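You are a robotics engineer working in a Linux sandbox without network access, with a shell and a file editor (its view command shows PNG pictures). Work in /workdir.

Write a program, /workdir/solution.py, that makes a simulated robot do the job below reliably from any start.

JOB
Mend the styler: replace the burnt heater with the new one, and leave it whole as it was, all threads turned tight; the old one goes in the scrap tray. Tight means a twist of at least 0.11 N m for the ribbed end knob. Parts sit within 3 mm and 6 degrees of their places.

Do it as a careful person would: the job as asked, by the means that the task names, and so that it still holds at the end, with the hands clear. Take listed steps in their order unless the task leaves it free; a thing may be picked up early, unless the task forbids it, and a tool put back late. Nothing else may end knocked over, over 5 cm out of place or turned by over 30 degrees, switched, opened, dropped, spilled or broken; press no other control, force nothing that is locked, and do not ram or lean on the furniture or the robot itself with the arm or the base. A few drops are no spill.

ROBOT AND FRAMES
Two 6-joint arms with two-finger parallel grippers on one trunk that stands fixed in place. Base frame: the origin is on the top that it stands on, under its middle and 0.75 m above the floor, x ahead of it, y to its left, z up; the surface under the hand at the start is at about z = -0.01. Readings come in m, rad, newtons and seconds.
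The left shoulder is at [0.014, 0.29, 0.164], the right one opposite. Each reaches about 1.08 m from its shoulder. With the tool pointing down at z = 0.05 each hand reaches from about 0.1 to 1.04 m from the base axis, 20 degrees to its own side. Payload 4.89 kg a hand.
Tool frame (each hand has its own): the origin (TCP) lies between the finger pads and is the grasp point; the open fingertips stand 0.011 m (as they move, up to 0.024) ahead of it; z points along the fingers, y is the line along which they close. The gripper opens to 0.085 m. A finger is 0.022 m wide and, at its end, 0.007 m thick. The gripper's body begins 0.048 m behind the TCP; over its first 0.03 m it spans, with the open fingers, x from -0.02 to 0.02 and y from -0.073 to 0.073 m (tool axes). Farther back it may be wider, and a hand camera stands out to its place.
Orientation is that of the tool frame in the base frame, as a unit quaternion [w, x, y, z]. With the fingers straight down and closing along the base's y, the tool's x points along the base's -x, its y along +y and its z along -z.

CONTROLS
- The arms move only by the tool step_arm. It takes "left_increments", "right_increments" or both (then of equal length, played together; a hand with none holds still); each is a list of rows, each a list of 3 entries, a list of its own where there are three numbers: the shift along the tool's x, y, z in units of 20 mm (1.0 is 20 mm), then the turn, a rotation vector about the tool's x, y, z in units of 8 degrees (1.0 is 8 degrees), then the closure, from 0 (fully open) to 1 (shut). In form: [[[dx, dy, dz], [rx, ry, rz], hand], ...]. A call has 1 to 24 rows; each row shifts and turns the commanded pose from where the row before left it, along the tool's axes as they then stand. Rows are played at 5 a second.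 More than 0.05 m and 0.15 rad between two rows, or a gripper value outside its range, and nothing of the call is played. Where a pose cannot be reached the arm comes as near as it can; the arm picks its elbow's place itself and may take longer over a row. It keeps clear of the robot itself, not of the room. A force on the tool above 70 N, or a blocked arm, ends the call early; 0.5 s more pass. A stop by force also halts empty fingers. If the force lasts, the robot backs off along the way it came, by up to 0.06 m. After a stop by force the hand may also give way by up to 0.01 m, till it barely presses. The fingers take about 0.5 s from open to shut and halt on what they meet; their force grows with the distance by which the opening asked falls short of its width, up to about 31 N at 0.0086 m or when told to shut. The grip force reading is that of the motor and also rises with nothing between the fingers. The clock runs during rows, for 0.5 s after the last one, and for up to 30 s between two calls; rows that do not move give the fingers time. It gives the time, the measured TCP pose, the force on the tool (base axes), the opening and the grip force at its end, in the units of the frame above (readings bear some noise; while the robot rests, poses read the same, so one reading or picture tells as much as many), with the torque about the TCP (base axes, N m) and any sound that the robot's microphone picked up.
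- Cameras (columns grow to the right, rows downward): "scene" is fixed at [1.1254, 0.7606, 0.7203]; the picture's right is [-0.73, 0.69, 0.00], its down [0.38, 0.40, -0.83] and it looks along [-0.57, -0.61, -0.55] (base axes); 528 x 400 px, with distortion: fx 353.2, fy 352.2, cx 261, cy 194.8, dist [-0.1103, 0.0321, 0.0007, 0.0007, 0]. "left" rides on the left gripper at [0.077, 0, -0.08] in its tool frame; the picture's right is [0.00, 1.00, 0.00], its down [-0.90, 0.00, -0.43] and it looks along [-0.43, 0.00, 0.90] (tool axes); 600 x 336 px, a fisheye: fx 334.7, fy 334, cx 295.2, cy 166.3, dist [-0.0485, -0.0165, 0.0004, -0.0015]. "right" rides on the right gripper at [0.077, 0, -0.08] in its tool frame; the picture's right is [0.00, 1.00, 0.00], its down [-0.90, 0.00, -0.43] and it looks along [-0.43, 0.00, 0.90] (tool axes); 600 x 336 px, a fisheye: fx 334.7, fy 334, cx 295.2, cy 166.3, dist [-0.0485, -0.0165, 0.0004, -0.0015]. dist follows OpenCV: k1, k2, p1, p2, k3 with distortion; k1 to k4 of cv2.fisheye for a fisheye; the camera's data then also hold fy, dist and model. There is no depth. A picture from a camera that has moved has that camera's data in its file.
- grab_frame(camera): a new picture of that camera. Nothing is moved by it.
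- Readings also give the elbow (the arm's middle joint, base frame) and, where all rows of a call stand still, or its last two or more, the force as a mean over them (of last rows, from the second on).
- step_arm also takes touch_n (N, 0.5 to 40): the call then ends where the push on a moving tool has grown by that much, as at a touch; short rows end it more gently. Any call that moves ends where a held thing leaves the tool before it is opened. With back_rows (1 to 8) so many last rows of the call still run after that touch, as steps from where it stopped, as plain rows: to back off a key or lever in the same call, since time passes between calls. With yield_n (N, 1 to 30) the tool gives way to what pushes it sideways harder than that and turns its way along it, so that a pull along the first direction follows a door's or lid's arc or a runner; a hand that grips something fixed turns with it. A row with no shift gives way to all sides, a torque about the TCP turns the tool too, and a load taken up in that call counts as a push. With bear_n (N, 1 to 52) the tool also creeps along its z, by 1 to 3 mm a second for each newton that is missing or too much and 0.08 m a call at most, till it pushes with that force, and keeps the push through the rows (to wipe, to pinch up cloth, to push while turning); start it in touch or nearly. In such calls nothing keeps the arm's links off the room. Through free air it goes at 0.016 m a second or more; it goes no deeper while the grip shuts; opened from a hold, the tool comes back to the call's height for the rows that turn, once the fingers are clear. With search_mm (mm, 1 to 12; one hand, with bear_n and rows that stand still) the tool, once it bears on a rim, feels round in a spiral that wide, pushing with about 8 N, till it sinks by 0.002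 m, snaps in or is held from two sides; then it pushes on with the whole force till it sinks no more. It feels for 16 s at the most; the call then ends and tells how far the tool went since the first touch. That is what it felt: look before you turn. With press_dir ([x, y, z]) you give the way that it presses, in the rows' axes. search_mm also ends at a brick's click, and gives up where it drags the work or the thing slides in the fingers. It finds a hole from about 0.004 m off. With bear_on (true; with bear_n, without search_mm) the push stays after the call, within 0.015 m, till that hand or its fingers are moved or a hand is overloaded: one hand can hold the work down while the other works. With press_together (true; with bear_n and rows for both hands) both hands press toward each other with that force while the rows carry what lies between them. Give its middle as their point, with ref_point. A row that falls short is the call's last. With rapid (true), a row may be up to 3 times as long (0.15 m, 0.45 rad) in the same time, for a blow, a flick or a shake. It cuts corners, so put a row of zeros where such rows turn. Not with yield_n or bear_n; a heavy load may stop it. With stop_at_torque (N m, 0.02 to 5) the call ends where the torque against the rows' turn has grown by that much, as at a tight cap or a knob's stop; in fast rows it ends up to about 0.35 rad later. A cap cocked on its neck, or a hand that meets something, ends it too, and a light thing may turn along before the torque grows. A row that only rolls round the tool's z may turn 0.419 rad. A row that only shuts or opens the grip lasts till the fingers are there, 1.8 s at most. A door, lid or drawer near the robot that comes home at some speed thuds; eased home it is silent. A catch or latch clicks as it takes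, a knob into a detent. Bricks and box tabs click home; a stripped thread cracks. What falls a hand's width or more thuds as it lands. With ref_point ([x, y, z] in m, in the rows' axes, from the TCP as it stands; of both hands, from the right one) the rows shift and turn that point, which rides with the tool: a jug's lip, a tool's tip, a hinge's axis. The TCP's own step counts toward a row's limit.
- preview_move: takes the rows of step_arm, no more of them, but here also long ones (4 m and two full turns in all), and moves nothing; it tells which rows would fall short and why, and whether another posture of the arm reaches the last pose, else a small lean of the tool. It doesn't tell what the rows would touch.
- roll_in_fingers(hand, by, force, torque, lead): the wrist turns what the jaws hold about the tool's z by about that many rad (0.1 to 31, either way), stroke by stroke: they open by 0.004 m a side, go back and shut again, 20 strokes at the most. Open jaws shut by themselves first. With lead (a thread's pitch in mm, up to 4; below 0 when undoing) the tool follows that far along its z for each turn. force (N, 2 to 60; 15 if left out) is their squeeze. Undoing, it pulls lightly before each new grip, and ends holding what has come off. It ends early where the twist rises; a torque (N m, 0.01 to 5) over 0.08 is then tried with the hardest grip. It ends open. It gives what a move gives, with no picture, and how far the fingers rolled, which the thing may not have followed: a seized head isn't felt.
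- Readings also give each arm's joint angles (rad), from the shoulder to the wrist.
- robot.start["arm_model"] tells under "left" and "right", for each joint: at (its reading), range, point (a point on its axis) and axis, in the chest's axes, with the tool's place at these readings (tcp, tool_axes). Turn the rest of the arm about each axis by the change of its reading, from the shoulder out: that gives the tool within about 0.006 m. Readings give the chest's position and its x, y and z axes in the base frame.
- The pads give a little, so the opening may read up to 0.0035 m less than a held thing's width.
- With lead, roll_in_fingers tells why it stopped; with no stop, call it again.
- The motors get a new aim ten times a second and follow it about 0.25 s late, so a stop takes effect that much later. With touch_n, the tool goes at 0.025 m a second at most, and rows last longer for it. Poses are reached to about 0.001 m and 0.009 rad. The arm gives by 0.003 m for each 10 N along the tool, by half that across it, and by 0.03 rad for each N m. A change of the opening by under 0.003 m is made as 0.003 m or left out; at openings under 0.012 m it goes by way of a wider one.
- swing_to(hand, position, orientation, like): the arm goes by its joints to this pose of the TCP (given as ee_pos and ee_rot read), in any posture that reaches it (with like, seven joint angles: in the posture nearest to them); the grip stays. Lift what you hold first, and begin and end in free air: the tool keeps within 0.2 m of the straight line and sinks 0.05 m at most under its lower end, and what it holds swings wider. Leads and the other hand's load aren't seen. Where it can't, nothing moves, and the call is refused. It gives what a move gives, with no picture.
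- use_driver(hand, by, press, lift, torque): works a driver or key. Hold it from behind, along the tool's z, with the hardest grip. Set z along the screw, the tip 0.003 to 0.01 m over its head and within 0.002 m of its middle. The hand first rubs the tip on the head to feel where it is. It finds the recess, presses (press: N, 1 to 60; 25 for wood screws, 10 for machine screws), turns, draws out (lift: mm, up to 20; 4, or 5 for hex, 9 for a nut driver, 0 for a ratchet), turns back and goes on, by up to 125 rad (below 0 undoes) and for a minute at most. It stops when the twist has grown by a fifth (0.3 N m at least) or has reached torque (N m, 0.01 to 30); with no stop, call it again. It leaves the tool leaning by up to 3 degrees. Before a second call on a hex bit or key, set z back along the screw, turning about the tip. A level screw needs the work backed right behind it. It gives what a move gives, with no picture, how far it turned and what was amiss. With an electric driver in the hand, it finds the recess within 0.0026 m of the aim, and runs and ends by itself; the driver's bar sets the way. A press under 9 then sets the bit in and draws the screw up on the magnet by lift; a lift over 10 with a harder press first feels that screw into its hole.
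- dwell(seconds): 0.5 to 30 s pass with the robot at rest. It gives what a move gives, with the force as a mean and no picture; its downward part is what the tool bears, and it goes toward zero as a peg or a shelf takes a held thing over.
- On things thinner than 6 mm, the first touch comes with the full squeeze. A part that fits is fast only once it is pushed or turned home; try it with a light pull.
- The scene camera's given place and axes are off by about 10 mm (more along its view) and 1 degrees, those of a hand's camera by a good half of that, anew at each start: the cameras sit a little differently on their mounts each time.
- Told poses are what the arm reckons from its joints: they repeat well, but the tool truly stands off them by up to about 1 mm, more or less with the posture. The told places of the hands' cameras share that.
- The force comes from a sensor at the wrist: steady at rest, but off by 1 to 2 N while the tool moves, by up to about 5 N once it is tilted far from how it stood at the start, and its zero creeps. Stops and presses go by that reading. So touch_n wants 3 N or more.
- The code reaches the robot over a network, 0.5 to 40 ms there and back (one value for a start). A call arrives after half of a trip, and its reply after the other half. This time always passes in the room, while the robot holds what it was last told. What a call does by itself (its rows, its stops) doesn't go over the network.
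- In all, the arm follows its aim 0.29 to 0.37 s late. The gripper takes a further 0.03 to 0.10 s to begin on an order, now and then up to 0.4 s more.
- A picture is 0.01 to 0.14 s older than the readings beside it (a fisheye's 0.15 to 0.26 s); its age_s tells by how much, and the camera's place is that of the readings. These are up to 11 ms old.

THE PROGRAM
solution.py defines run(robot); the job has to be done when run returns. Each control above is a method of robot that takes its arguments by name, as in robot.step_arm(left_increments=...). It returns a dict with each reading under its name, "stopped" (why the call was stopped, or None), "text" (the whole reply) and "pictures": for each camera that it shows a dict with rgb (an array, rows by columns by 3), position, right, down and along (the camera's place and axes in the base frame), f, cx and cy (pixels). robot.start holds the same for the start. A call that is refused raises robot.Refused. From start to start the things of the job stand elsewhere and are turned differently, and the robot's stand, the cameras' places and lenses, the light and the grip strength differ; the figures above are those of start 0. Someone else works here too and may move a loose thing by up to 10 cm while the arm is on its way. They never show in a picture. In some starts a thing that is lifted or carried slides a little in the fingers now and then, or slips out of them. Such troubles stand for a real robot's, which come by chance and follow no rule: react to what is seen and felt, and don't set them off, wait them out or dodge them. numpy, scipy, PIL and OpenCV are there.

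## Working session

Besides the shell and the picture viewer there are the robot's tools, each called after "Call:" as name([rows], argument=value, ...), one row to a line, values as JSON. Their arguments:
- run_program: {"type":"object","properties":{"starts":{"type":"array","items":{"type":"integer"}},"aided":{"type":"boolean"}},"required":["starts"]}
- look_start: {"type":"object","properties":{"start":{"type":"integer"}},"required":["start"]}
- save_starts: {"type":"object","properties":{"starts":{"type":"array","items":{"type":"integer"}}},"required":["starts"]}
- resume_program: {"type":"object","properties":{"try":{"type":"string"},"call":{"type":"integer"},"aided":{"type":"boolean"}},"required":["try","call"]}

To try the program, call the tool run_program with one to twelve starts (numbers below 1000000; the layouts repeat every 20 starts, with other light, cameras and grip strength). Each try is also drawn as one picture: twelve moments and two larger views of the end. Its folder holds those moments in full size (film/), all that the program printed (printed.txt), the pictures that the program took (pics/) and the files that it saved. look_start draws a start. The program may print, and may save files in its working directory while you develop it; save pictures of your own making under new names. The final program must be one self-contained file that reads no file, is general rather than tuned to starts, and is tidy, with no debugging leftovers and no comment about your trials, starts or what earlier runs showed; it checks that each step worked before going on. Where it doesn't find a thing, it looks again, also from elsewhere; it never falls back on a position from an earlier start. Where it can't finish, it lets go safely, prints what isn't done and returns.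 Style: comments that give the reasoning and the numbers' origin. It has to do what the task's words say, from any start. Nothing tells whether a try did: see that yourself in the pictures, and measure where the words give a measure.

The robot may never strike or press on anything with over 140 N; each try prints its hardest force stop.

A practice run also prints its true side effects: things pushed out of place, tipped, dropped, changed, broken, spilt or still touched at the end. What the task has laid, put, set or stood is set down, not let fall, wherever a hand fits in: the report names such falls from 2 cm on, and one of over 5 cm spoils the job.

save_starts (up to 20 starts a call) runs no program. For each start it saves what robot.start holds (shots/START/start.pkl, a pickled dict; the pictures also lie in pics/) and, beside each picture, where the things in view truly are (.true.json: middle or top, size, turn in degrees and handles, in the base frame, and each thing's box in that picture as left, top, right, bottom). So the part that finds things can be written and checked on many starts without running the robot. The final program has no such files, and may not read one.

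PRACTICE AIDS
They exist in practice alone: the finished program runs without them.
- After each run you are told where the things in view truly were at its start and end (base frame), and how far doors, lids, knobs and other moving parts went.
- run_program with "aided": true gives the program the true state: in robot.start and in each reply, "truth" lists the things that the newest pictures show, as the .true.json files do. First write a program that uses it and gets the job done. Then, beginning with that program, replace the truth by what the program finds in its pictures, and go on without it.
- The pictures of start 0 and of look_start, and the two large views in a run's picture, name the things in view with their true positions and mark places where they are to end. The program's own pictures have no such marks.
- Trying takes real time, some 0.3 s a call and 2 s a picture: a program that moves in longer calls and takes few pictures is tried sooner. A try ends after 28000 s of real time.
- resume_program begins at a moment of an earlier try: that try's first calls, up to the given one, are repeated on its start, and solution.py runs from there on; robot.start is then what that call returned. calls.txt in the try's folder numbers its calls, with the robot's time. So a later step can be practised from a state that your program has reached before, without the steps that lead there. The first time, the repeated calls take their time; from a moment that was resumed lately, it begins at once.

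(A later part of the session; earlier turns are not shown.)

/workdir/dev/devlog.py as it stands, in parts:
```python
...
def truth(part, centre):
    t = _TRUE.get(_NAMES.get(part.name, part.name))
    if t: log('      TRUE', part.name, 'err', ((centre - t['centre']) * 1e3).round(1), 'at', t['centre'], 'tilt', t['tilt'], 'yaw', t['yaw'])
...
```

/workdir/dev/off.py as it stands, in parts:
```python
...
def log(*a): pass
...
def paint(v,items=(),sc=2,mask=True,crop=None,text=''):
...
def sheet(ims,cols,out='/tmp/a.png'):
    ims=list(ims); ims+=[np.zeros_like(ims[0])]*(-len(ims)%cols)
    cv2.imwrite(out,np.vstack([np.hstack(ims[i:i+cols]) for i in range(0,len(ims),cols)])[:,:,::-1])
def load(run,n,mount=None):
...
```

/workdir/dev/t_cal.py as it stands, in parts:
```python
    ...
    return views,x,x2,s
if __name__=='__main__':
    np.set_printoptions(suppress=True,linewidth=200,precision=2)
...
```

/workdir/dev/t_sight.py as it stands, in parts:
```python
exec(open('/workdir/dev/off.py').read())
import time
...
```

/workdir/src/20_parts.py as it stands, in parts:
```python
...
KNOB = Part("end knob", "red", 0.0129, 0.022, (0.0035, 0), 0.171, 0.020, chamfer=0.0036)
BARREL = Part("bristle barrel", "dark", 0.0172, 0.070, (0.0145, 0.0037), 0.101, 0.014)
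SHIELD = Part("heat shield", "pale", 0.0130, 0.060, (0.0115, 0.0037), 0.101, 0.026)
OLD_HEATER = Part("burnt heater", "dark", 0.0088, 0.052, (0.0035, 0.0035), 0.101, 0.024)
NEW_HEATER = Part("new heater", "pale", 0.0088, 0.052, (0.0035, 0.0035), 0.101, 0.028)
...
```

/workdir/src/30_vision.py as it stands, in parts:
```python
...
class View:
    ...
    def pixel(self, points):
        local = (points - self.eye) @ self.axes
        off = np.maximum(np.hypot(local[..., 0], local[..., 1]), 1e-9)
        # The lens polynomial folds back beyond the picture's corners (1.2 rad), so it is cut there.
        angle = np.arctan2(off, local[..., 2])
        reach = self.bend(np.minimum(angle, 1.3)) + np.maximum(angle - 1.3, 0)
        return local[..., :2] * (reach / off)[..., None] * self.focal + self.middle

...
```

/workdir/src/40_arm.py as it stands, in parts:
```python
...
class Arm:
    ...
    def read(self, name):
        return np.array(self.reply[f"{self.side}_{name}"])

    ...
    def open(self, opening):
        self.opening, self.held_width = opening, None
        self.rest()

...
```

Call:
run_program(starts=[0,1,2,4,7,8], aided=true)

```text
start 0: the program ran to its end; ended at 345 s after 213 calls; force stops 0; side effects: hb burnt was dropped, not set down; picture: runs/012_start0/film.png
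truly, at the start (base frame, m): new heater middle [0.646, -0.012, 0.028], turned -33.0 degrees; heat shield middle [0.747, -0.005, 0.133], turned 180.0 degrees; bristle barrel middle [0.747, -0.005, 0.138], turned 180.0 degrees; ribbed end knob middle [0.747, -0.005, 0.184], turned 180.0 degrees; scrap tray top [0.972, 0.0, 0.006], turned 180.0 degrees; styler leaflet middle [0.726, -0.331, 0.123], turned 178.0 degrees; styler handle middle [0.747, -0.005, 0.096], turned 180.0 degrees
truly, at the end (base frame, m): new heater middle [0.646, -0.012, 0.028], turned -33.0 degrees; heat shield middle [0.662, -0.112, 0.015], turned 93.0 degrees; bristle barrel middle [0.59, -0.168, 0.024], turned -130.0 degrees; ribbed end knob middle [0.589, 0.007, 0.015], turned 89.0 degrees; burnt heater middle [0.531, -0.073, 0.011], turned 69.0 degrees; scrap tray top [0.972, 0.0, 0.006], turned 180.0 degrees; styler handle middle [0.747, -0.005, 0.096], turned -176.0 degrees; green work board middle [0.747, -0.06, 0.019], turned 180.0 degrees; styler leaflet middle [0.726, -0.331, 0.123], turned 178.0 degrees
end knob from [ 0.55 -0.01] ([0.589, 0.007, 0.015], 90)
bristle barrel from [ 0.55 -0.11] ([0.59, -0.168, 0.024], 90)
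heat shield from [ 0.65 -0.11] ([0.595, -0.106, 0.015], 90)
burnt heater from [ 0.49 -0.06] ([0.531, -0.073, 0.011], 90)

start 1: the program ran to its end; ended at 352 s after 228 calls; force stops 0; side effects: none; picture: runs/012_start1/film.png
truly, at the start (base frame, m): new heater middle [0.604, 0.116, -0.001], turned 180.0 degrees; heat shield middle [0.747, -0.005, 0.133], turned 180.0 degrees; bristle barrel middle [0.747, -0.005, 0.138], turned 180.0 degrees; ribbed end knob middle [0.747, -0.005, 0.184], turned 180.0 degrees; scrap tray top [0.972, 0.0, 0.006], turned 180.0 degrees; styler leaflet middle [0.663, -0.355, 0.123], turned -176.0 degrees; styler handle middle [0.747, -0.005, 0.096], turned 180.0 degrees
truly, at the end (base frame, m): new heater middle [0.598, -0.009, 0.028], turned 28.0 degrees; heat shield middle [0.711, -0.104, 0.015], turned -88.0 degrees; bristle barrel middle [0.52, -0.12, 0.037], turned -147.0 degrees; ribbed end knob middle [0.596, -0.048, 0.013], turned 16.0 degrees; burnt heater middle [0.486, -0.055, 0.028], turned 142.0 degrees; scrap tray top [0.972, 0.0, 0.006], turned 180.0 degrees; styler handle middle [0.747, -0.005, 0.096], turned -176.0 degrees; green work board middle [0.747, -0.06, 0.019], turned 180.0 degrees; styler leaflet middle [0.663, -0.355, 0.123], turned -176.0 degrees
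end knob from [ 0.55 -0.01] ([0.596, -0.048, 0.013], 0)
bristle barrel from [ 0.55 -0.11] ([0.52, -0.12, 0.037], 0)
heat shield the part has left the fingers
burnt heater from [ 0.49 -0.06] ([0.486, -0.055, 0.028], 0)

start 2: the program ran to its end; ended at 337 s after 213 calls; force stops 0; side effects: hb burnt was dropped, not set down; picture: runs/012_start2/film.png
truly, at the start (base frame, m): new heater middle [0.579, 0.031, 0.028], turned -146.0 degrees; bristle barrel middle [0.747, -0.005, 0.138], turned -180.0 degrees; ribbed end knob middle [0.747, -0.005, 0.184], turned -180.0 degrees; scrap tray top [0.972, 0.0, 0.006], turned -180.0 degrees; styler handle middle [0.747, -0.005, 0.096], turned -180.0 degrees; styler leaflet middle [0.808, -0.339, 0.123], turned -176.0 degrees
truly, at the end (base frame, m): new heater middle [0.579, 0.031, 0.028], turned -146.0 degrees; heat shield middle [0.6, -0.138, 0.015], turned -55.0 degrees; bristle barrel middle [0.503, -0.173, 0.024], turned 128.0 degrees; ribbed end knob middle [0.61, -0.001, 0.013], turned 91.0 degrees; burnt heater middle [0.458, -0.094, 0.011], turned 142.0 degrees; scrap tray top [0.972, 0.0, 0.006], turned 180.0 degrees; styler handle middle [0.747, -0.005, 0.096], turned -176.0 degrees; green work board middle [0.747, -0.06, 0.019], turned 180.0 degrees
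end knob from [ 0.55 -0.  ] ([0.61, -0.001, 0.013], 0)
bristle barrel from [ 0.55 -0.1 ] ([0.503, -0.173, 0.024], 90)
heat shield from [ 0.65 -0.1 ] ([0.6, -0.138, 0.015], 90)
burnt heater from [ 0.49 -0.05] ([0.458, -0.094, 0.011], 90)

start 4: the program ran to its end; ended at 325 s after 209 calls; force stops 0; side effects: hb burnt was dropped, not set down; picture: runs/012_start4/film.png
truly, at the start (base frame, m): new heater middle [0.541, -0.153, 0.028], turned -32.0 degrees; heat shield middle [0.747, -0.105, 0.133], turned 180.0 degrees; bristle barrel middle [0.747, -0.105, 0.138], turned 180.0 degrees; ribbed end knob middle [0.747, -0.105, 0.184], turned 180.0 degrees; scrap tray top [0.972, -0.1, 0.006], turned 180.0 degrees; styler handle middle [0.747, -0.105, 0.096], turned 180.0 degrees; styler leaflet middle [0.728, -0.465, 0.123], turned -176.0 degrees; green work board middle [0.747, -0.16, 0.019], turned 180.0 degrees
truly, at the end (base frame, m): new heater middle [0.541, -0.153, 0.028], turned -32.0 degrees; heat shield middle [0.701, -0.182, 0.015], turned 118.0 degrees; bristle barrel middle [0.514, -0.212, 0.037], turned -165.0 degrees; ribbed end knob middle [0.609, -0.055, 0.013], turned 63.0 degrees; burnt heater middle [0.502, -0.151, 0.028], turned -176.0 degrees; scrap tray top [0.972, -0.1, 0.006], turned 180.0 degrees; styler handle middle [0.747, -0.105, 0.096], turned -177.0 degrees; green work board middle [0.747, -0.16, 0.019], turned 180.0 degrees; styler leaflet middle [0.728, -0.465, 0.123], turned -176.0 degrees
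end knob from [ 0.55 -0.11] ([0.567, -0.101, 0.013], 180)
bristle barrel from [ 0.55 -0.21] ([0.514, -0.212, 0.037], 0)
heat shield from [ 0.65 -0.21] ([0.701, -0.182, 0.015], 90)
burnt heater from [ 0.49 -0.16] ([0.502, -0.151, 0.028], 0)

start 7: the program ran to its end; ended at 338 s after 213 calls; force stops 0; side effects: hb burnt was dropped, not set down; picture: runs/012_start7/film.png
truly, at the start (base frame, m): new heater middle [0.559, -0.072, 0.028], turned -178.0 degrees; bristle barrel middle [0.747, -0.005, 0.138], turned 180.0 degrees; ribbed end knob middle [0.747, -0.005, 0.184], turned 180.0 degrees; scrap tray top [0.972, 0.0, 0.006], turned 180.0 degrees; styler leaflet middle [0.716, -0.369, 0.123], turned -176.0 degrees; styler handle middle [0.747, -0.005, 0.096], turned 180.0 degrees
truly, at the end (base frame, m): new heater middle [0.559, -0.072, 0.028], turned -178.0 degrees; heat shield middle [0.658, -0.117, 0.032], turned 138.0 degrees; bristle barrel middle [0.493, -0.064, 0.024], turned -130.0 degrees; ribbed end knob middle [0.567, 0.046, 0.015], turned 13.0 degrees; burnt heater middle [0.402, -0.016, -0.001], turned 84.0 degrees; scrap tray top [0.972, 0.0, 0.006], turned 180.0 degrees; styler handle middle [0.747, -0.005, 0.096], turned -177.0 degrees; green work board middle [0.747, -0.06, 0.019], turned 180.0 degrees; styler leaflet middle [0.716, -0.369, 0.123], turned -176.0 degrees
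end knob from [ 0.55 -0.01] ([0.567, 0.046, 0.015], 89)
bristle barrel from [ 0.55 -0.11] ([0.493, -0.064, 0.024], 90)
heat shield from [ 0.65 -0.11] ([0.658, -0.117, 0.032], 0)
burnt heater from [ 0.49 -0.06] ([0.402, -0.016, -0.001], 90)

start 8: the program ran to its end; ended at 338 s after 216 calls; force stops 0; side effects: hb burnt was dropped, not set down; picture: runs/012_start8/film.png
truly, at the start (base frame, m): new heater middle [0.547, 0.007, 0.028], turned 2.0 degrees; bristle barrel middle [0.747, -0.005, 0.138], turned 180.0 degrees; ribbed end knob middle [0.747, -0.005, 0.184], turned 180.0 degrees; scrap tray top [0.972, 0.0, 0.006], turned 180.0 degrees; styler leaflet middle [0.697, -0.369, 0.123], turned -173.0 degrees
truly, at the end (base frame, m): new heater middle [0.547, 0.007, 0.028], turned 2.0 degrees; heat shield middle [0.602, -0.067, 0.015], turned -130.0 degrees; bristle barrel middle [0.553, -0.113, 0.037], turned -167.0 degrees; ribbed end knob middle [0.469, -0.051, 0.015], turned 21.0 degrees; burnt heater middle [0.512, -0.059, 0.011], turned 85.0 degrees; scrap tray top [0.972, 0.0, 0.006], turned 180.0 degrees; styler handle middle [0.747, -0.005, 0.096], turned -176.0 degrees; green work board middle [0.747, -0.06, 0.019], turned 180.0 degrees; styler leaflet middle [0.697, -0.369, 0.123], turned -173.0 degrees
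end knob from [ 0.55 -0.01] ([0.476, -0.048, 0.015], 89)
bristle barrel from [ 0.55 -0.11] ([0.555, -0.108, 0.037], 0)
heat shield from [ 0.65 -0.11] ([0.602, -0.067, 0.015], 90)
burnt heater from [ 0.49 -0.06] ([0.512, -0.059, 0.011], 90)
```

```bash
cd /workdir; cat > dev/t_drop.py <<'E'
exec(open('/workdir/dev/off.py').read())
P={'end knob':KNOB,'bristle barrel':BARREL,'heat shield':SHIELD,'burnt heater':OLD_HEATER,'new heater':NEW_HEATER}
TN={'end knob':'ribbed end knob'}
def cases(run):
    n=None; out=[]
    for l in open(f'/workdir/runs/{run}/log.txt'):
        if l.startswith('   pic'): n=int(l.split()[1])
        elif l.startswith('CLOSE'): out.append((n,l[6:l.index('{')].strip()))
        elif l.startswith('STATION'): out.append((n,None))
    return out
if __name__=='__main__':
    ims=[]
    for run,names in (('012_start0',P),('012_start4',['end knob','heat shield']),('012_start7',['end knob']),('012_start2',['heat shield'])):
        for n,name in cases(run):
            if name in names:
                v=load(run,n); t=v.truth.get(TN.get(name,name))
                if t: ims.append(paint(v,[],sc=1,mask=False,crop=(v.pixel(np.array(t['centre'])),90),text=f"{run[-1]} {n} t{t['tilt']}"))
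    sheet(ims,8)
E
python3 dev/t_drop.py; grep -v "play\|pic " runs/012_start1/log.txt | head -32 | cut -c1-200
```

```text
calibrated [ 4.9112 -8.9534  3.2854] [-0.4162  0.1012 -0.5062] [ 0.747  -0.0059  0.1842] [0.7083 0.632  0.6778 0.7253 0.7031 0.7287 0.7119 0.8288 0.709 ]
      TRUE end knob err [-0.  -0.9  0.2] at [0.747, -0.005, 0.184] tilt 0 yaw 180.0
bench [ 0.7476 -0.0598  0.0022] [0.3095 0.1495] [ 0.9785 -0.0013  0.0022] [-1]
  sighting new heater 0.5616 [ 0.6048  0.116  -0.001 ] [-0.0081 -1.     -0.0003]
  inspect new heater [ 0.6048  0.116  -0.001 ] [(0.69, [0.604, 0.116, -0.001], np.False_), (0.22, [0.591, 0.13, 0.016], np.True_)]
      TRUE new heater err [ 0.2 -0.2 -0. ] at [0.604, 0.116, -0.001] tilt 90 yaw 180.0
   grain top 1.346 foot 19.6532
  orient new heater (array([ 0.604 ,  0.1154, -0.0012]), array([0.003 , 1.    , 0.0003]))
      TRUE new heater err [ 0.  -0.6 -0.2] at [0.604, 0.116, -0.001] tilt 90 yaw 180.0
  turn_over new heater [-90.1742  25.    ] 0.0205 to 0.0 -64.9854
  pick new heater 0.7451 [ 0.604   0.1152 -0.0012] [-0.0028  1.     -0.0044]
      TRUE new heater err [ 0.  -0.8 -0.2] at [0.604, 0.116, -0.001] tilt 90 yaw 180.0
  set_down new heater [ 0.5981 -0.0093  0.0022] [-65.0434   6.2666  84.4968] green 1.0
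  inspect new heater [ 0.5981 -0.0093  0.0282] [(0.9, [0.598, -0.009, 0.028], np.True_), (0.52, [0.585, 0.008, 0.011], np.False_)]
      TRUE new heater err [-0.1 -0.5  0.3] at [0.598, -0.009, 0.028] tilt 0 yaw 28.0
   grain top 1.2394 foot 12.4709
  orient new heater (array([ 0.5981, -0.0092,  0.028 ]), array([ 0.0001, -0.0002,  1.    ]))
      TRUE new heater err [ 0.1 -0.2  0. ] at [0.598, -0.009, 0.028] tilt 0 yaw 28.0
  on rod end knob 0.689 [-0.1891 -0.0617  0.8679]
      TRUE end knob err [-0.2 -0.9  1.1] at [0.747, -0.005, 0.184] tilt 0 yaw 180.0
  pull 7 0.16
  on rod bristle barrel 0.3914 [ 0.1003  0.3782 -1.3584]
      TRUE bristle barrel err [ 0.1 -0.5 -1.1] at [0.747, -0.005, 0.138] tilt 0 yaw -176.0
  on rod heat shield 0.6074 [-0.0232  0.4727 -1.5731]
      TRUE heat shield err [ 0.9 -0.4 -1.4] at [0.746, -0.005, 0.133] tilt 0 yaw -177.0
  on rod burnt heater 0.4465 [-0.1742 -0.1671 -0.026 ]
      TRUE burnt heater err [-0.2 -1.   0.2] at [0.747, -0.005, 0.129] tilt 0 yaw -177.0
STATION
STATION
STATION
STATION
STATION
```

View /tmp/a.png

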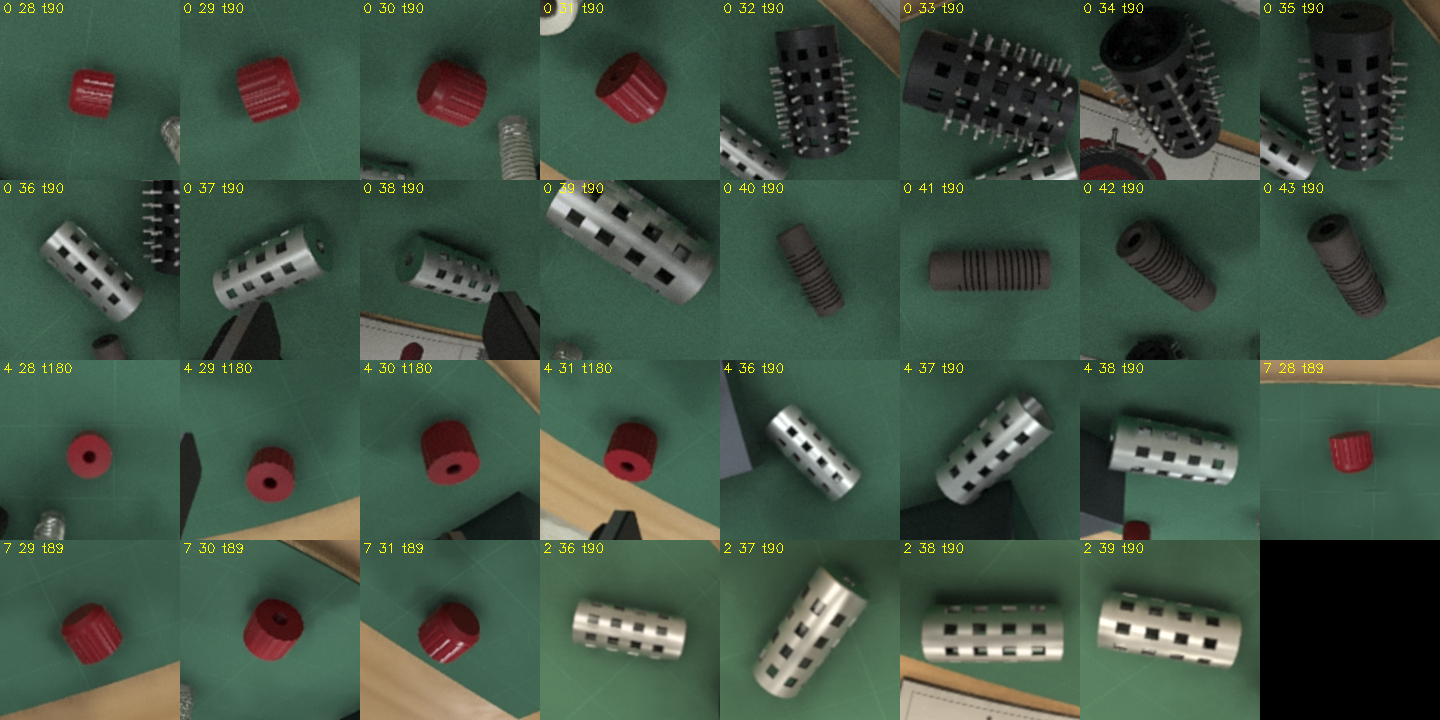

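```bash
cd /workdir; ls; ls src dev runs | head -120; cat dev/build.sh; cat src/10_basics.py src/20_parts.py
```

```text
__pycache__
dev
pics
runs
shots
solution.py
src
start0
dev:
build.sh
devlog.py
e1.py
e2.py
e3.py
e4.py
e5.py
e6.py
e7.py
e8.py
e9.py
lib0.py
m.py
mounts009.pkl
off.py
show.py
t_cal.py
t_col.py
t_drop.py
t_parts.py
t_sight.py

runs:
002_start0
003_start0
004_start0
005_start0
006_start0
007_start0
008_start0
009_start0
009_start1
009_start10
009_start11
009_start2
009_start3
009_start4
009_start5
009_start6
009_start7
009_start8
009_start9
010_start0
011_start0
011_start1
011_start3
011_start5
012_start0
012_start1
012_start2
012_start4
012_start7
012_start8

src:
10_basics.py
20_parts.py
30_vision.py
40_arm.py
50_bench.py
60_hand.py
70_job.py
#!/bin/bash
# build.sh final | dev [extra files]
cd /workdir
if [ "$1" = final ]; then
  cat src/[0-8]*.py | grep -v '# DEV$' > solution.py
else
  shift; cat src/[0-8]*.py dev/devlog.py "$@" > solution.py
fi
python3 -m py_compile solution.py && wc -l solution.py
import itertools

import cv2
import numpy as np
from scipy.optimize import least_squares
from scipy.spatial.transform import Rotation

UP = np.array([0.0, 0.0, 1.0])


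class Trouble(Exception):
    """Something did not go as planned."""


class Mishap(Trouble):
    """A trouble after which the step can be tried again: a slip, a miss, an unforeseen touch."""


# ---------------------------------------------------------------------------------------------
# Geometry
# ---------------------------------------------------------------------------------------------

def dot(a, b):
    return np.sum(a * b, axis=-1, keepdims=True)


def unit(v):
    return v / np.maximum(np.linalg.norm(v, axis=-1, keepdims=True), 1e-12)


def turn(vector):
    return Rotation.from_rotvec(vector).as_matrix()


def heading(angle):
    """The level unit vector with this bearing."""
    return np.stack([np.cos(angle), np.sin(angle), np.zeros_like(angle)], -1)


def bearing(vector):
    return np.arctan2(vector[..., 1], vector[..., 0])


def wrapped(angle, near=0.0):
    """The angle, give or take full turns, that lies nearest to `near`."""
    return (angle - near + np.pi) % (2 * np.pi) - np.pi + near


def at_height(point, z):
    return np.array([point[0], point[1], z])


def apart(a, b):
    """The level distance of points."""
    return np.hypot(a[..., 0] - b[..., 0], a[..., 1] - b[..., 1])


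def grid(*values):
    """All combinations of the values, one in a row."""
    return np.array(list(itertools.product(*values)), float)


# A pose of the tool is six numbers: the TCP, the tilt from straight down as a level rotation
# vector, and the yaw. The yaw is not wrapped, so it also tells how the wrist is wound up.

def posed(position, yaw=0.0, lean=0.0):
    """The hand camera looks towards the bearing `yaw`. With a positive `lean` the fingers point
    that way too and the camera hangs low; a negative one lifts it."""
    x, y, z, yaw, lean = np.broadcast_arrays(*np.moveaxis(position, -1, 0), yaw, lean)
    return np.stack([x, y, z, lean * np.sin(yaw), -lean * np.cos(yaw), yaw], -1)


def tool_axes(pose):
    return turn(pose[..., 3:] * [1, 1, 0]) @ turn(pose[..., 3:] * UP) @ np.diag([-1.0, 1.0, -1.0])


def placing(local, target, yaw, lean=0.0):
    """The pose that brings the point `local` of the tool frame to `target`."""
    pose = posed(target, yaw, lean)
    pose[..., :3] -= (tool_axes(pose) @ local[..., None])[..., 0]
    return pose


def raised(pose, height):
    return pose + np.array([0, 0, height, 0, 0, 0])


def between(poses, stride, twist):
    """Poses along straight legs through these, at most `stride` (m) and `twist` (rad) apart."""
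    legs = []
    for a, b in zip(poses, poses[1:]):
        count = max(np.linalg.norm((b - a)[:3]) / stride, np.linalg.norm((b - a)[3:]) / twist, 1)
        legs.append(np.linspace(a, b, int(np.ceil(count)) + 1)[1:])
    return np.concatenate(legs)


# ---------------------------------------------------------------------------------------------
# The styler. Sizes are those of the product and its fixtures, in m.
# ---------------------------------------------------------------------------------------------

class Part:
    """A turned part of the styler; its axis runs from its foot to its top."""

    def __init__(self, name, colour, radius, length, bores, seat, depth, chamfer=0.0):
        self.name, self.colour, self.radius, self.length = name, colour, radius, length
        self.seat = seat        # the height of its foot over the mat, when it is mounted
        self.depth = depth      # how far down from its top the fingertips reach to hold it
        self.opening = 2 * radius + 0.022
        # Each rim: its height over the middle, its radius, and the normals (outward, upward) of
        # the two faces that meet in it.
        side, slope, top, foot, end = (1, 0), (0.75, 0.66), (0, 1), (0, -1), length / 2
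        self.rims = [(-end, radius, foot, side), (end - chamfer, radius, side, slope if chamfer else top)]
        self.rims += [(end, radius - 0.85 * chamfer, slope, top)] if chamfer else []
        self.rims += [(face[1] * end, bore, face, face) for bore, face in zip(bores, (foot, top)) if bore]


# The barrel is held by its plain top band, above the bristles; the knob just short of its foot.
KNOB = Part("end knob", "red", 0.0129, 0.022, (0.0035, 0), 0.171, 0.020, chamfer=0.0036)
BARREL = Part("bristle barrel", "dark", 0.0172, 0.070, (0.0145, 0.0037), 0.101, 0.014)
SHIELD = Part("heat shield", "pale", 0.0130, 0.060, (0.0115, 0.0037), 0.101, 0.026)
OLD_HEATER = Part("burnt heater", "dark", 0.0088, 0.052, (0.0035, 0.0035), 0.101, 0.024)
NEW_HEATER = Part("new heater", "pale", 0.0088, 0.052, (0.0035, 0.0035), 0.101, 0.028)

ROD_TIP = 0.184             # over the mat, like the other heights
STYLER_TOP = KNOB.seat + KNOB.length
PITCH, THREAD_TURNS = 0.001, 6
STAND = np.array([0.047, 0.047, 0.045])     # half its sides, and its height
TRAY = np.array([0.060, 0.050, 0.025])
TRAY_FLOOR = 0.004
MAT_THICKNESS = 0.012
TABLE_Z = -0.01             # as given for the surface under the hand
```

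```bash
cd /workdir; cat src/0*.py 2>/dev/null; cat src/30_vision.py
```

```text
# ---------------------------------------------------------------------------------------------
# Vision
# ---------------------------------------------------------------------------------------------

class View:
    """One picture of a hand's fisheye camera, with the camera's told place and a correction of
    its mount (shift and rotation vector, both in the camera's own axes)."""

    def __init__(self, picture, mount):
        self.told_eye = np.array(picture["position"], float)
        self.told_axes = np.column_stack([picture[k] for k in ("right", "down", "along")])
        self.focal = np.array([picture["f"], picture["fy"]])
        self.middle = np.array([picture["cx"], picture["cy"]])
        self.dist = np.array(picture["dist"], float)
        self.remount(mount)
        rgb = cv2.GaussianBlur(picture["rgb"].astype(np.float32), (0, 0), 0.7)
        self.size = np.array(rgb.shape[1::-1])
        self.uncovered = np.ones(rgb.shape[:2], np.uint8)
        # Colours go by the logarithms of the channels' ratios, which light and shade leave alone.
        # Red over green and blue over green: mat -0.4, -0.2; wood 0.2, -0.3; tray 0.25, -1.1;
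        # knob 1.1, 0.1. Pale and dark are judged against the mat's brightness in this picture.
        r, g, b = np.moveaxis(np.log(rgb + 8), -1, 0)
        green = (r - g < -0.2) & (b - g < -0.05)
        usual = np.median(g[green] if green.sum() > 2000 else g)
        self.colours = {
            "green": green,
            "wood": (r - g > 0.08) & (r - g < 0.4) & (b - g < -0.17) & (b - g > -0.7),
            "yellow": (r - g > 0) & (b - g < -0.7),
            "red": (r - g > 0.5) & (b - g > -0.3),
            "pale": (abs(r - g) < 0.2) & (b - g > -0.17) & (g > usual + 0.05),
            "dark": (r - g > -0.2) & (r - g < 0.5) & (b - g > -0.5) & (g < usual - 0.45)}
        rgb *= 100 / np.exp(usual)
        self.slopes = dx, dy = [cv2.Sobel(rgb, -1, *order, scale=0.125) for order in ((1, 0), (0, 1))]
        self.tensor = cv2.GaussianBlur(np.dstack([dot(dx, dx), dot(dx, dy), dot(dy, dy)]), (0, 0), 1.0)

    def remount(self, mount):
        self.eye = self.told_eye + self.told_axes @ mount[:3]
        self.axes = self.told_axes @ turn(mount[3:])

    def bend(self, angle):
        return angle * (1 + sum(k * angle ** (2 * i + 2) for i, k in enumerate(self.dist)))

    def pixel(self, points):
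        local = (points - self.eye) @ self.axes
        off = np.maximum(np.hypot(local[..., 0], local[..., 1]), 1e-9)
        # The lens polynomial folds back beyond the picture's corners (1.2 rad), so it is cut there.
        angle = np.arctan2(off, local[..., 2])
        reach = self.bend(np.minimum(angle, 1.3)) + np.maximum(angle - 1.3, 0)
        return local[..., :2] * (reach / off)[..., None] * self.focal + self.middle

    def on_level(self, pixels, z):
        """Where the rays of these pixels meet the level z."""
        flat = (np.asarray(pixels, float) - self.middle) / self.focal
        reach = np.linalg.norm(flat, axis=-1, keepdims=True)
        angles = np.linspace(0, 1.3, 400)
        angle = np.interp(reach, self.bend(angles), angles)
        rays = np.concatenate([unit(flat) * np.sin(angle), np.cos(angle)], -1) @ self.axes.T
        return self.eye + rays * (z - self.eye[2]) / np.minimum(rays[..., 2:], -1e-3)

    def cover(self, mask, points):
        """Clears the mask where the hull of these points shows."""
        cv2.fillConvexPoly(mask, cv2.convexHull(self.pixel(points).round().astype(np.int32)), 0)

    def shows(self, pixels):
        inside = np.all((pixels > 3) & (pixels < self.size - 4), axis=-1)
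        return inside & (self.sample(self.uncovered, pixels) > 0.5)

    def share(self, colour, points):
        """The share of these points that show in a colour, of those that show at all."""
        pixels = self.pixel(points)
        shown = self.shows(pixels)
        return (self.sample(self.colours[colour], pixels) * shown).sum(-1) / np.maximum(shown.sum(-1), 1)

    def sample(self, image, pixels):
        """Bilinear values of an image of the picture's size at these pixels."""
        inside = np.clip(pixels, 0, self.size - 1.001)
        col, row = np.moveaxis(inside.astype(int), -1, 0)
        a, b = np.moveaxis(inside % 1, -1, 0)
        if image.ndim == 3:
            a, b = a[..., None], b[..., None]
        return ((image[row, col] * (1 - a) + image[row, col + 1] * a) * (1 - b)
                + (image[row + 1, col] * (1 - a) + image[row + 1, col + 1] * a) * b)


def blobs(mask, least):
    """The pixels of each patch of a mask that has at least so many, the largest first."""
    count, labels, stats, _ = cv2.connectedComponentsWithStats(mask.astype(np.uint8))
    areas = stats[:, cv2.CC_STAT_AREA]
    return [np.argwhere(labels == k)[:, ::-1] for k in np.argsort(-areas) if k and areas[k] >= least]


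def rectangle(views, colour, z):
    """The smallest rectangle on the level z round the largest patch of a colour in each view: its
    middle, its axes (the long side first, pointing away from the robot) and its half sides."""
    points = []
    for view in views:
        mask = cv2.morphologyEx(view.colours[colour].astype(np.uint8), cv2.MORPH_OPEN, np.ones((5, 5)))
        points += [view.on_level(patch[::7], z)[:, :2] for patch in blobs(mask, 400)[:1]]
    if not points:
        return None
    middle, sides, angle = cv2.minAreaRect(np.concatenate(points).astype(np.float32))
    angle = np.radians(angle + 90 * (sides[1] > sides[0]))
    return at_height(middle, z), turn(wrapped(2 * angle) / 2 * UP), np.sort(sides)[::-1] / 2


def outline(part, centre, axis, eye):
    """Points on the edges of a turned part, for any number of poses at once: its rims, its bore and
    the two lines where its side turns away. Gives the points, the edges' directions there, which
    of them can be seen, and which of them lie on the silhouette."""
    centre, axis = np.broadcast_arrays(centre[..., None, :], axis[..., None, :])
    above = dot(eye - centre, axis)
    outward = eye - centre - above * axis
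    away = np.linalg.norm(outward, axis=-1, keepdims=True)
    u = unit(outward)
    v = np.cross(axis, u)
    phi = np.linspace(0, 2 * np.pi, 36, endpoint=False)[:, None]
    spoke, along = np.cos(phi) * u + np.sin(phi) * v, np.cos(phi) * v - np.sin(phi) * u
    pieces = []
    for z, radius, *faces in part.rims:
        a, b = [(nr * (away * np.cos(phi) - radius) + nz * (above - z))[..., 0] > 0 for nr, nz in faces]
        step = 1 if radius > part.radius / 2 else 2
        ring = (centre + z * axis + radius * spoke, along)
        pieces.append([x[..., ::step, :] for x in ring] + [(a | b)[..., ::step]])
    cos = np.minimum(part.radius / away, 1.0)
    heights = np.linspace(-0.42, 0.35, 9)[:, None] * part.length
    for sign in (1, -1):
        line = centre + heights * axis + part.radius * (cos * u + sign * np.sqrt(1 - cos ** 2) * v)
        seen = np.broadcast_to(cos[..., 0] < 0.8, line.shape[:-1])
        pieces.append([line, np.broadcast_to(axis, line.shape), seen])
    return [np.concatenate([p[k] for p in pieces], axis=-2 if k < 2 else -1) for k in range(3)]


def drawn(view, part, centre, axis):
    """The outline in the picture: pixels, normals, and which of them can be seen."""
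    points, along, facing = outline(part, centre, axis, view.eye)
    pixels = view.pixel(points)
    tangent = unit(view.pixel(points + 1e-4 * along) - pixels)
    return pixels, np.stack([tangent[..., 1], -tangent[..., 0]], -1), facing & view.shows(pixels)


def likeness(view, part, centre, axis):
    """How well edges of the right direction run along the outline: 1 at best, and about 0 both on
    plain ground and in clutter."""
    pixels, normals, seen = drawn(view, part, centre, axis)
    xx, xy, yy = np.moveaxis(view.sample(view.tensor, pixels), -1, 0)
    x, y = np.moveaxis(normals, -1, 0)
    along = ((xx - yy) * (x * x - y * y) + 4 * xy * x * y) / (xx + yy + 4.0 ** 2)
    return np.sum(along * seen, -1) / np.maximum(seen.sum(-1), 60)


def find_edges(view, pixels, normals, reach):
    """Seeks the steepest change of colour within `reach` pixels along each normal. Gives the
    edge's offset and a weight from 0 (no edge) to 1."""
    offsets = np.arange(-reach - 0.5, reach + 0.6, 0.5)
    places = pixels[:, None] + offsets[:, None] * normals[:, None]
    slope = sum(view.sample(view.slopes[k], places) * normals[:, None, k:k + 1] for k in (0, 1))
    steep = np.linalg.norm(slope, axis=-1)
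    peaks = (steep[:, 1:-1] >= steep[:, :-2]) & (steep[:, 1:-1] > steep[:, 2:])
    best = 1 + np.argmax(peaks * steep[:, 1:-1] * np.exp(-0.5 * (offsets[1:-1] / reach) ** 2), axis=1)
    before, top, after = (steep[np.arange(len(best)), best + k] for k in (-1, 0, 1))
    shift = 0.25 * (after - before) / np.maximum(2 * top - before - after, 1e-6)
    # Grain alone gives slopes of 1 to 2 grey levels a pixel; a clear edge gives 6 and more.
    weight = peaks.any(axis=1) * top ** 2 / (top ** 2 + 4.0 ** 2)
    return offsets[best] + np.clip(shift, -0.25, 0.25), weight


def fit_outline(views, part, pose, guess, spread, reaches=(6, 4, 3, 2, 2)):
    """Moves a part's outline on to the edges in the views. `pose(x, view)` gives the part's middle
    and axis for the unknowns x, which are held to `guess` with the standard deviations `spread`.
    Gives x."""
    guess, spread = np.array(guess, float), np.array(spread, float)
    x = guess.copy()
    for reach in reaches:
        marks = []
        for view in views:
            pixels, normals, seen = drawn(view, part, *pose(x, view))
            offset, weight = find_edges(view, pixels, normals, reach)
            marks.append((view, seen, pixels + offset[:, None] * normals, normals, weight))

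        def gaps(x):
            return np.concatenate([
                dot(view.pixel(outline(part, *pose(x, view), view.eye)[0]) - edge, normals)[seen, 0]
                for view, seen, edge, normals, _ in marks])

        weight = np.concatenate([w[seen] for _, seen, _, _, w in marks])
        if len(weight) < 20:
            break
        gap = gaps(x)
        slope = np.column_stack([(gaps(x + step) - gap) / 1e-3 for step in np.diag(spread) * 1e-3])
        move = np.zeros(len(x))
        for _ in range(8):      # reweighted least squares, so that edges of other things count little
            trust = weight / (1 + ((gap + slope @ move) / (0.25 * reach)) ** 2)
            move = -np.linalg.solve(slope.T @ (trust[:, None] * slope) + np.eye(len(x)),
                                    slope.T @ (trust * gap) + (x - guess) / spread)
        x = x + move * spread
    return x


def refined(views, part, centre, axis, spread):
    """The part's middle and axis that fit the views best. The spread (shift, then turn, in base
    axes) says how far they may stray."""
    def pose(x, _=None):
        return centre + x[:3], turn(x[3:]) @ axis

    return pose(fit_outline(views, part, pose, np.zeros(6), spread, reaches=(4, 3, 2, 2)))


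def along_axis(view, part, centre, axis, low, high):
    """Finds a part that can only have slid along its axis, by `low` to `high`: in the fingers, or
    on the rod. Gives its middle, its axis and its likeness."""
    centres = centre + np.arange(low, high, 0.0007)[:, None] * axis
    centre = centres[np.argmax(likeness(view, part, centres, axis))]
    centre, axis = refined([view], part, centre, axis, [0.0005, 0.0005, 0.002, 0.01, 0.01, 0.01])
    return centre, axis, likeness(view, part, centre, axis)


def grain(view, points, ways):
    """How steeply the picture changes at these points along these ways, in grey levels a pixel."""
    pixels = view.pixel(points)
    x, y = unit(view.pixel(points + 1e-4 * ways) - pixels).T
    xx, xy, yy = view.sample(view.tensor, pixels).T
    return np.sqrt(np.mean(xx * x * x + 2 * xy * x * y + yy * y * y))


def upper_end_first(view, part, centre, axis):
    """Whether the axis runs from the part's foot to its top. The knob has a bore only in its foot.
    The others have a plain band at the top, and coil, windows or bristles down to the foot."""
    outward = unit(view.eye - centre - dot(view.eye - centre, axis) * axis)
    aside = np.cross(axis, outward)
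    if part is KNOB:
        shown = np.sign(dot(view.eye - centre, axis))
        phi, radius = grid(np.arange(12) * np.pi / 6, (0.002, 0.003, 0.004)).T[..., None]
        spokes = np.cos(phi) * outward + np.sin(phi) * aside
        bore = grain(view, centre + shown * axis * part.length / 2 + radius * spokes, spokes)
        log('   bore', bore, 'shown', shown)  # DEV
        return (bore < 4) == (shown > 0)
    phi, inward = grid(np.linspace(-0.8, 0.8, 9), np.linspace(0.005, 0.011, 7)).T[..., None]
    side = centre + part.radius * (np.cos(phi) * outward + np.sin(phi) * aside)
    top, foot = (grain(view, side + end * (part.length / 2 - inward) * axis, axis) for end in (1, -1))
    log('   grain top', top, 'foot', foot)  # DEV
    return top < foot
```

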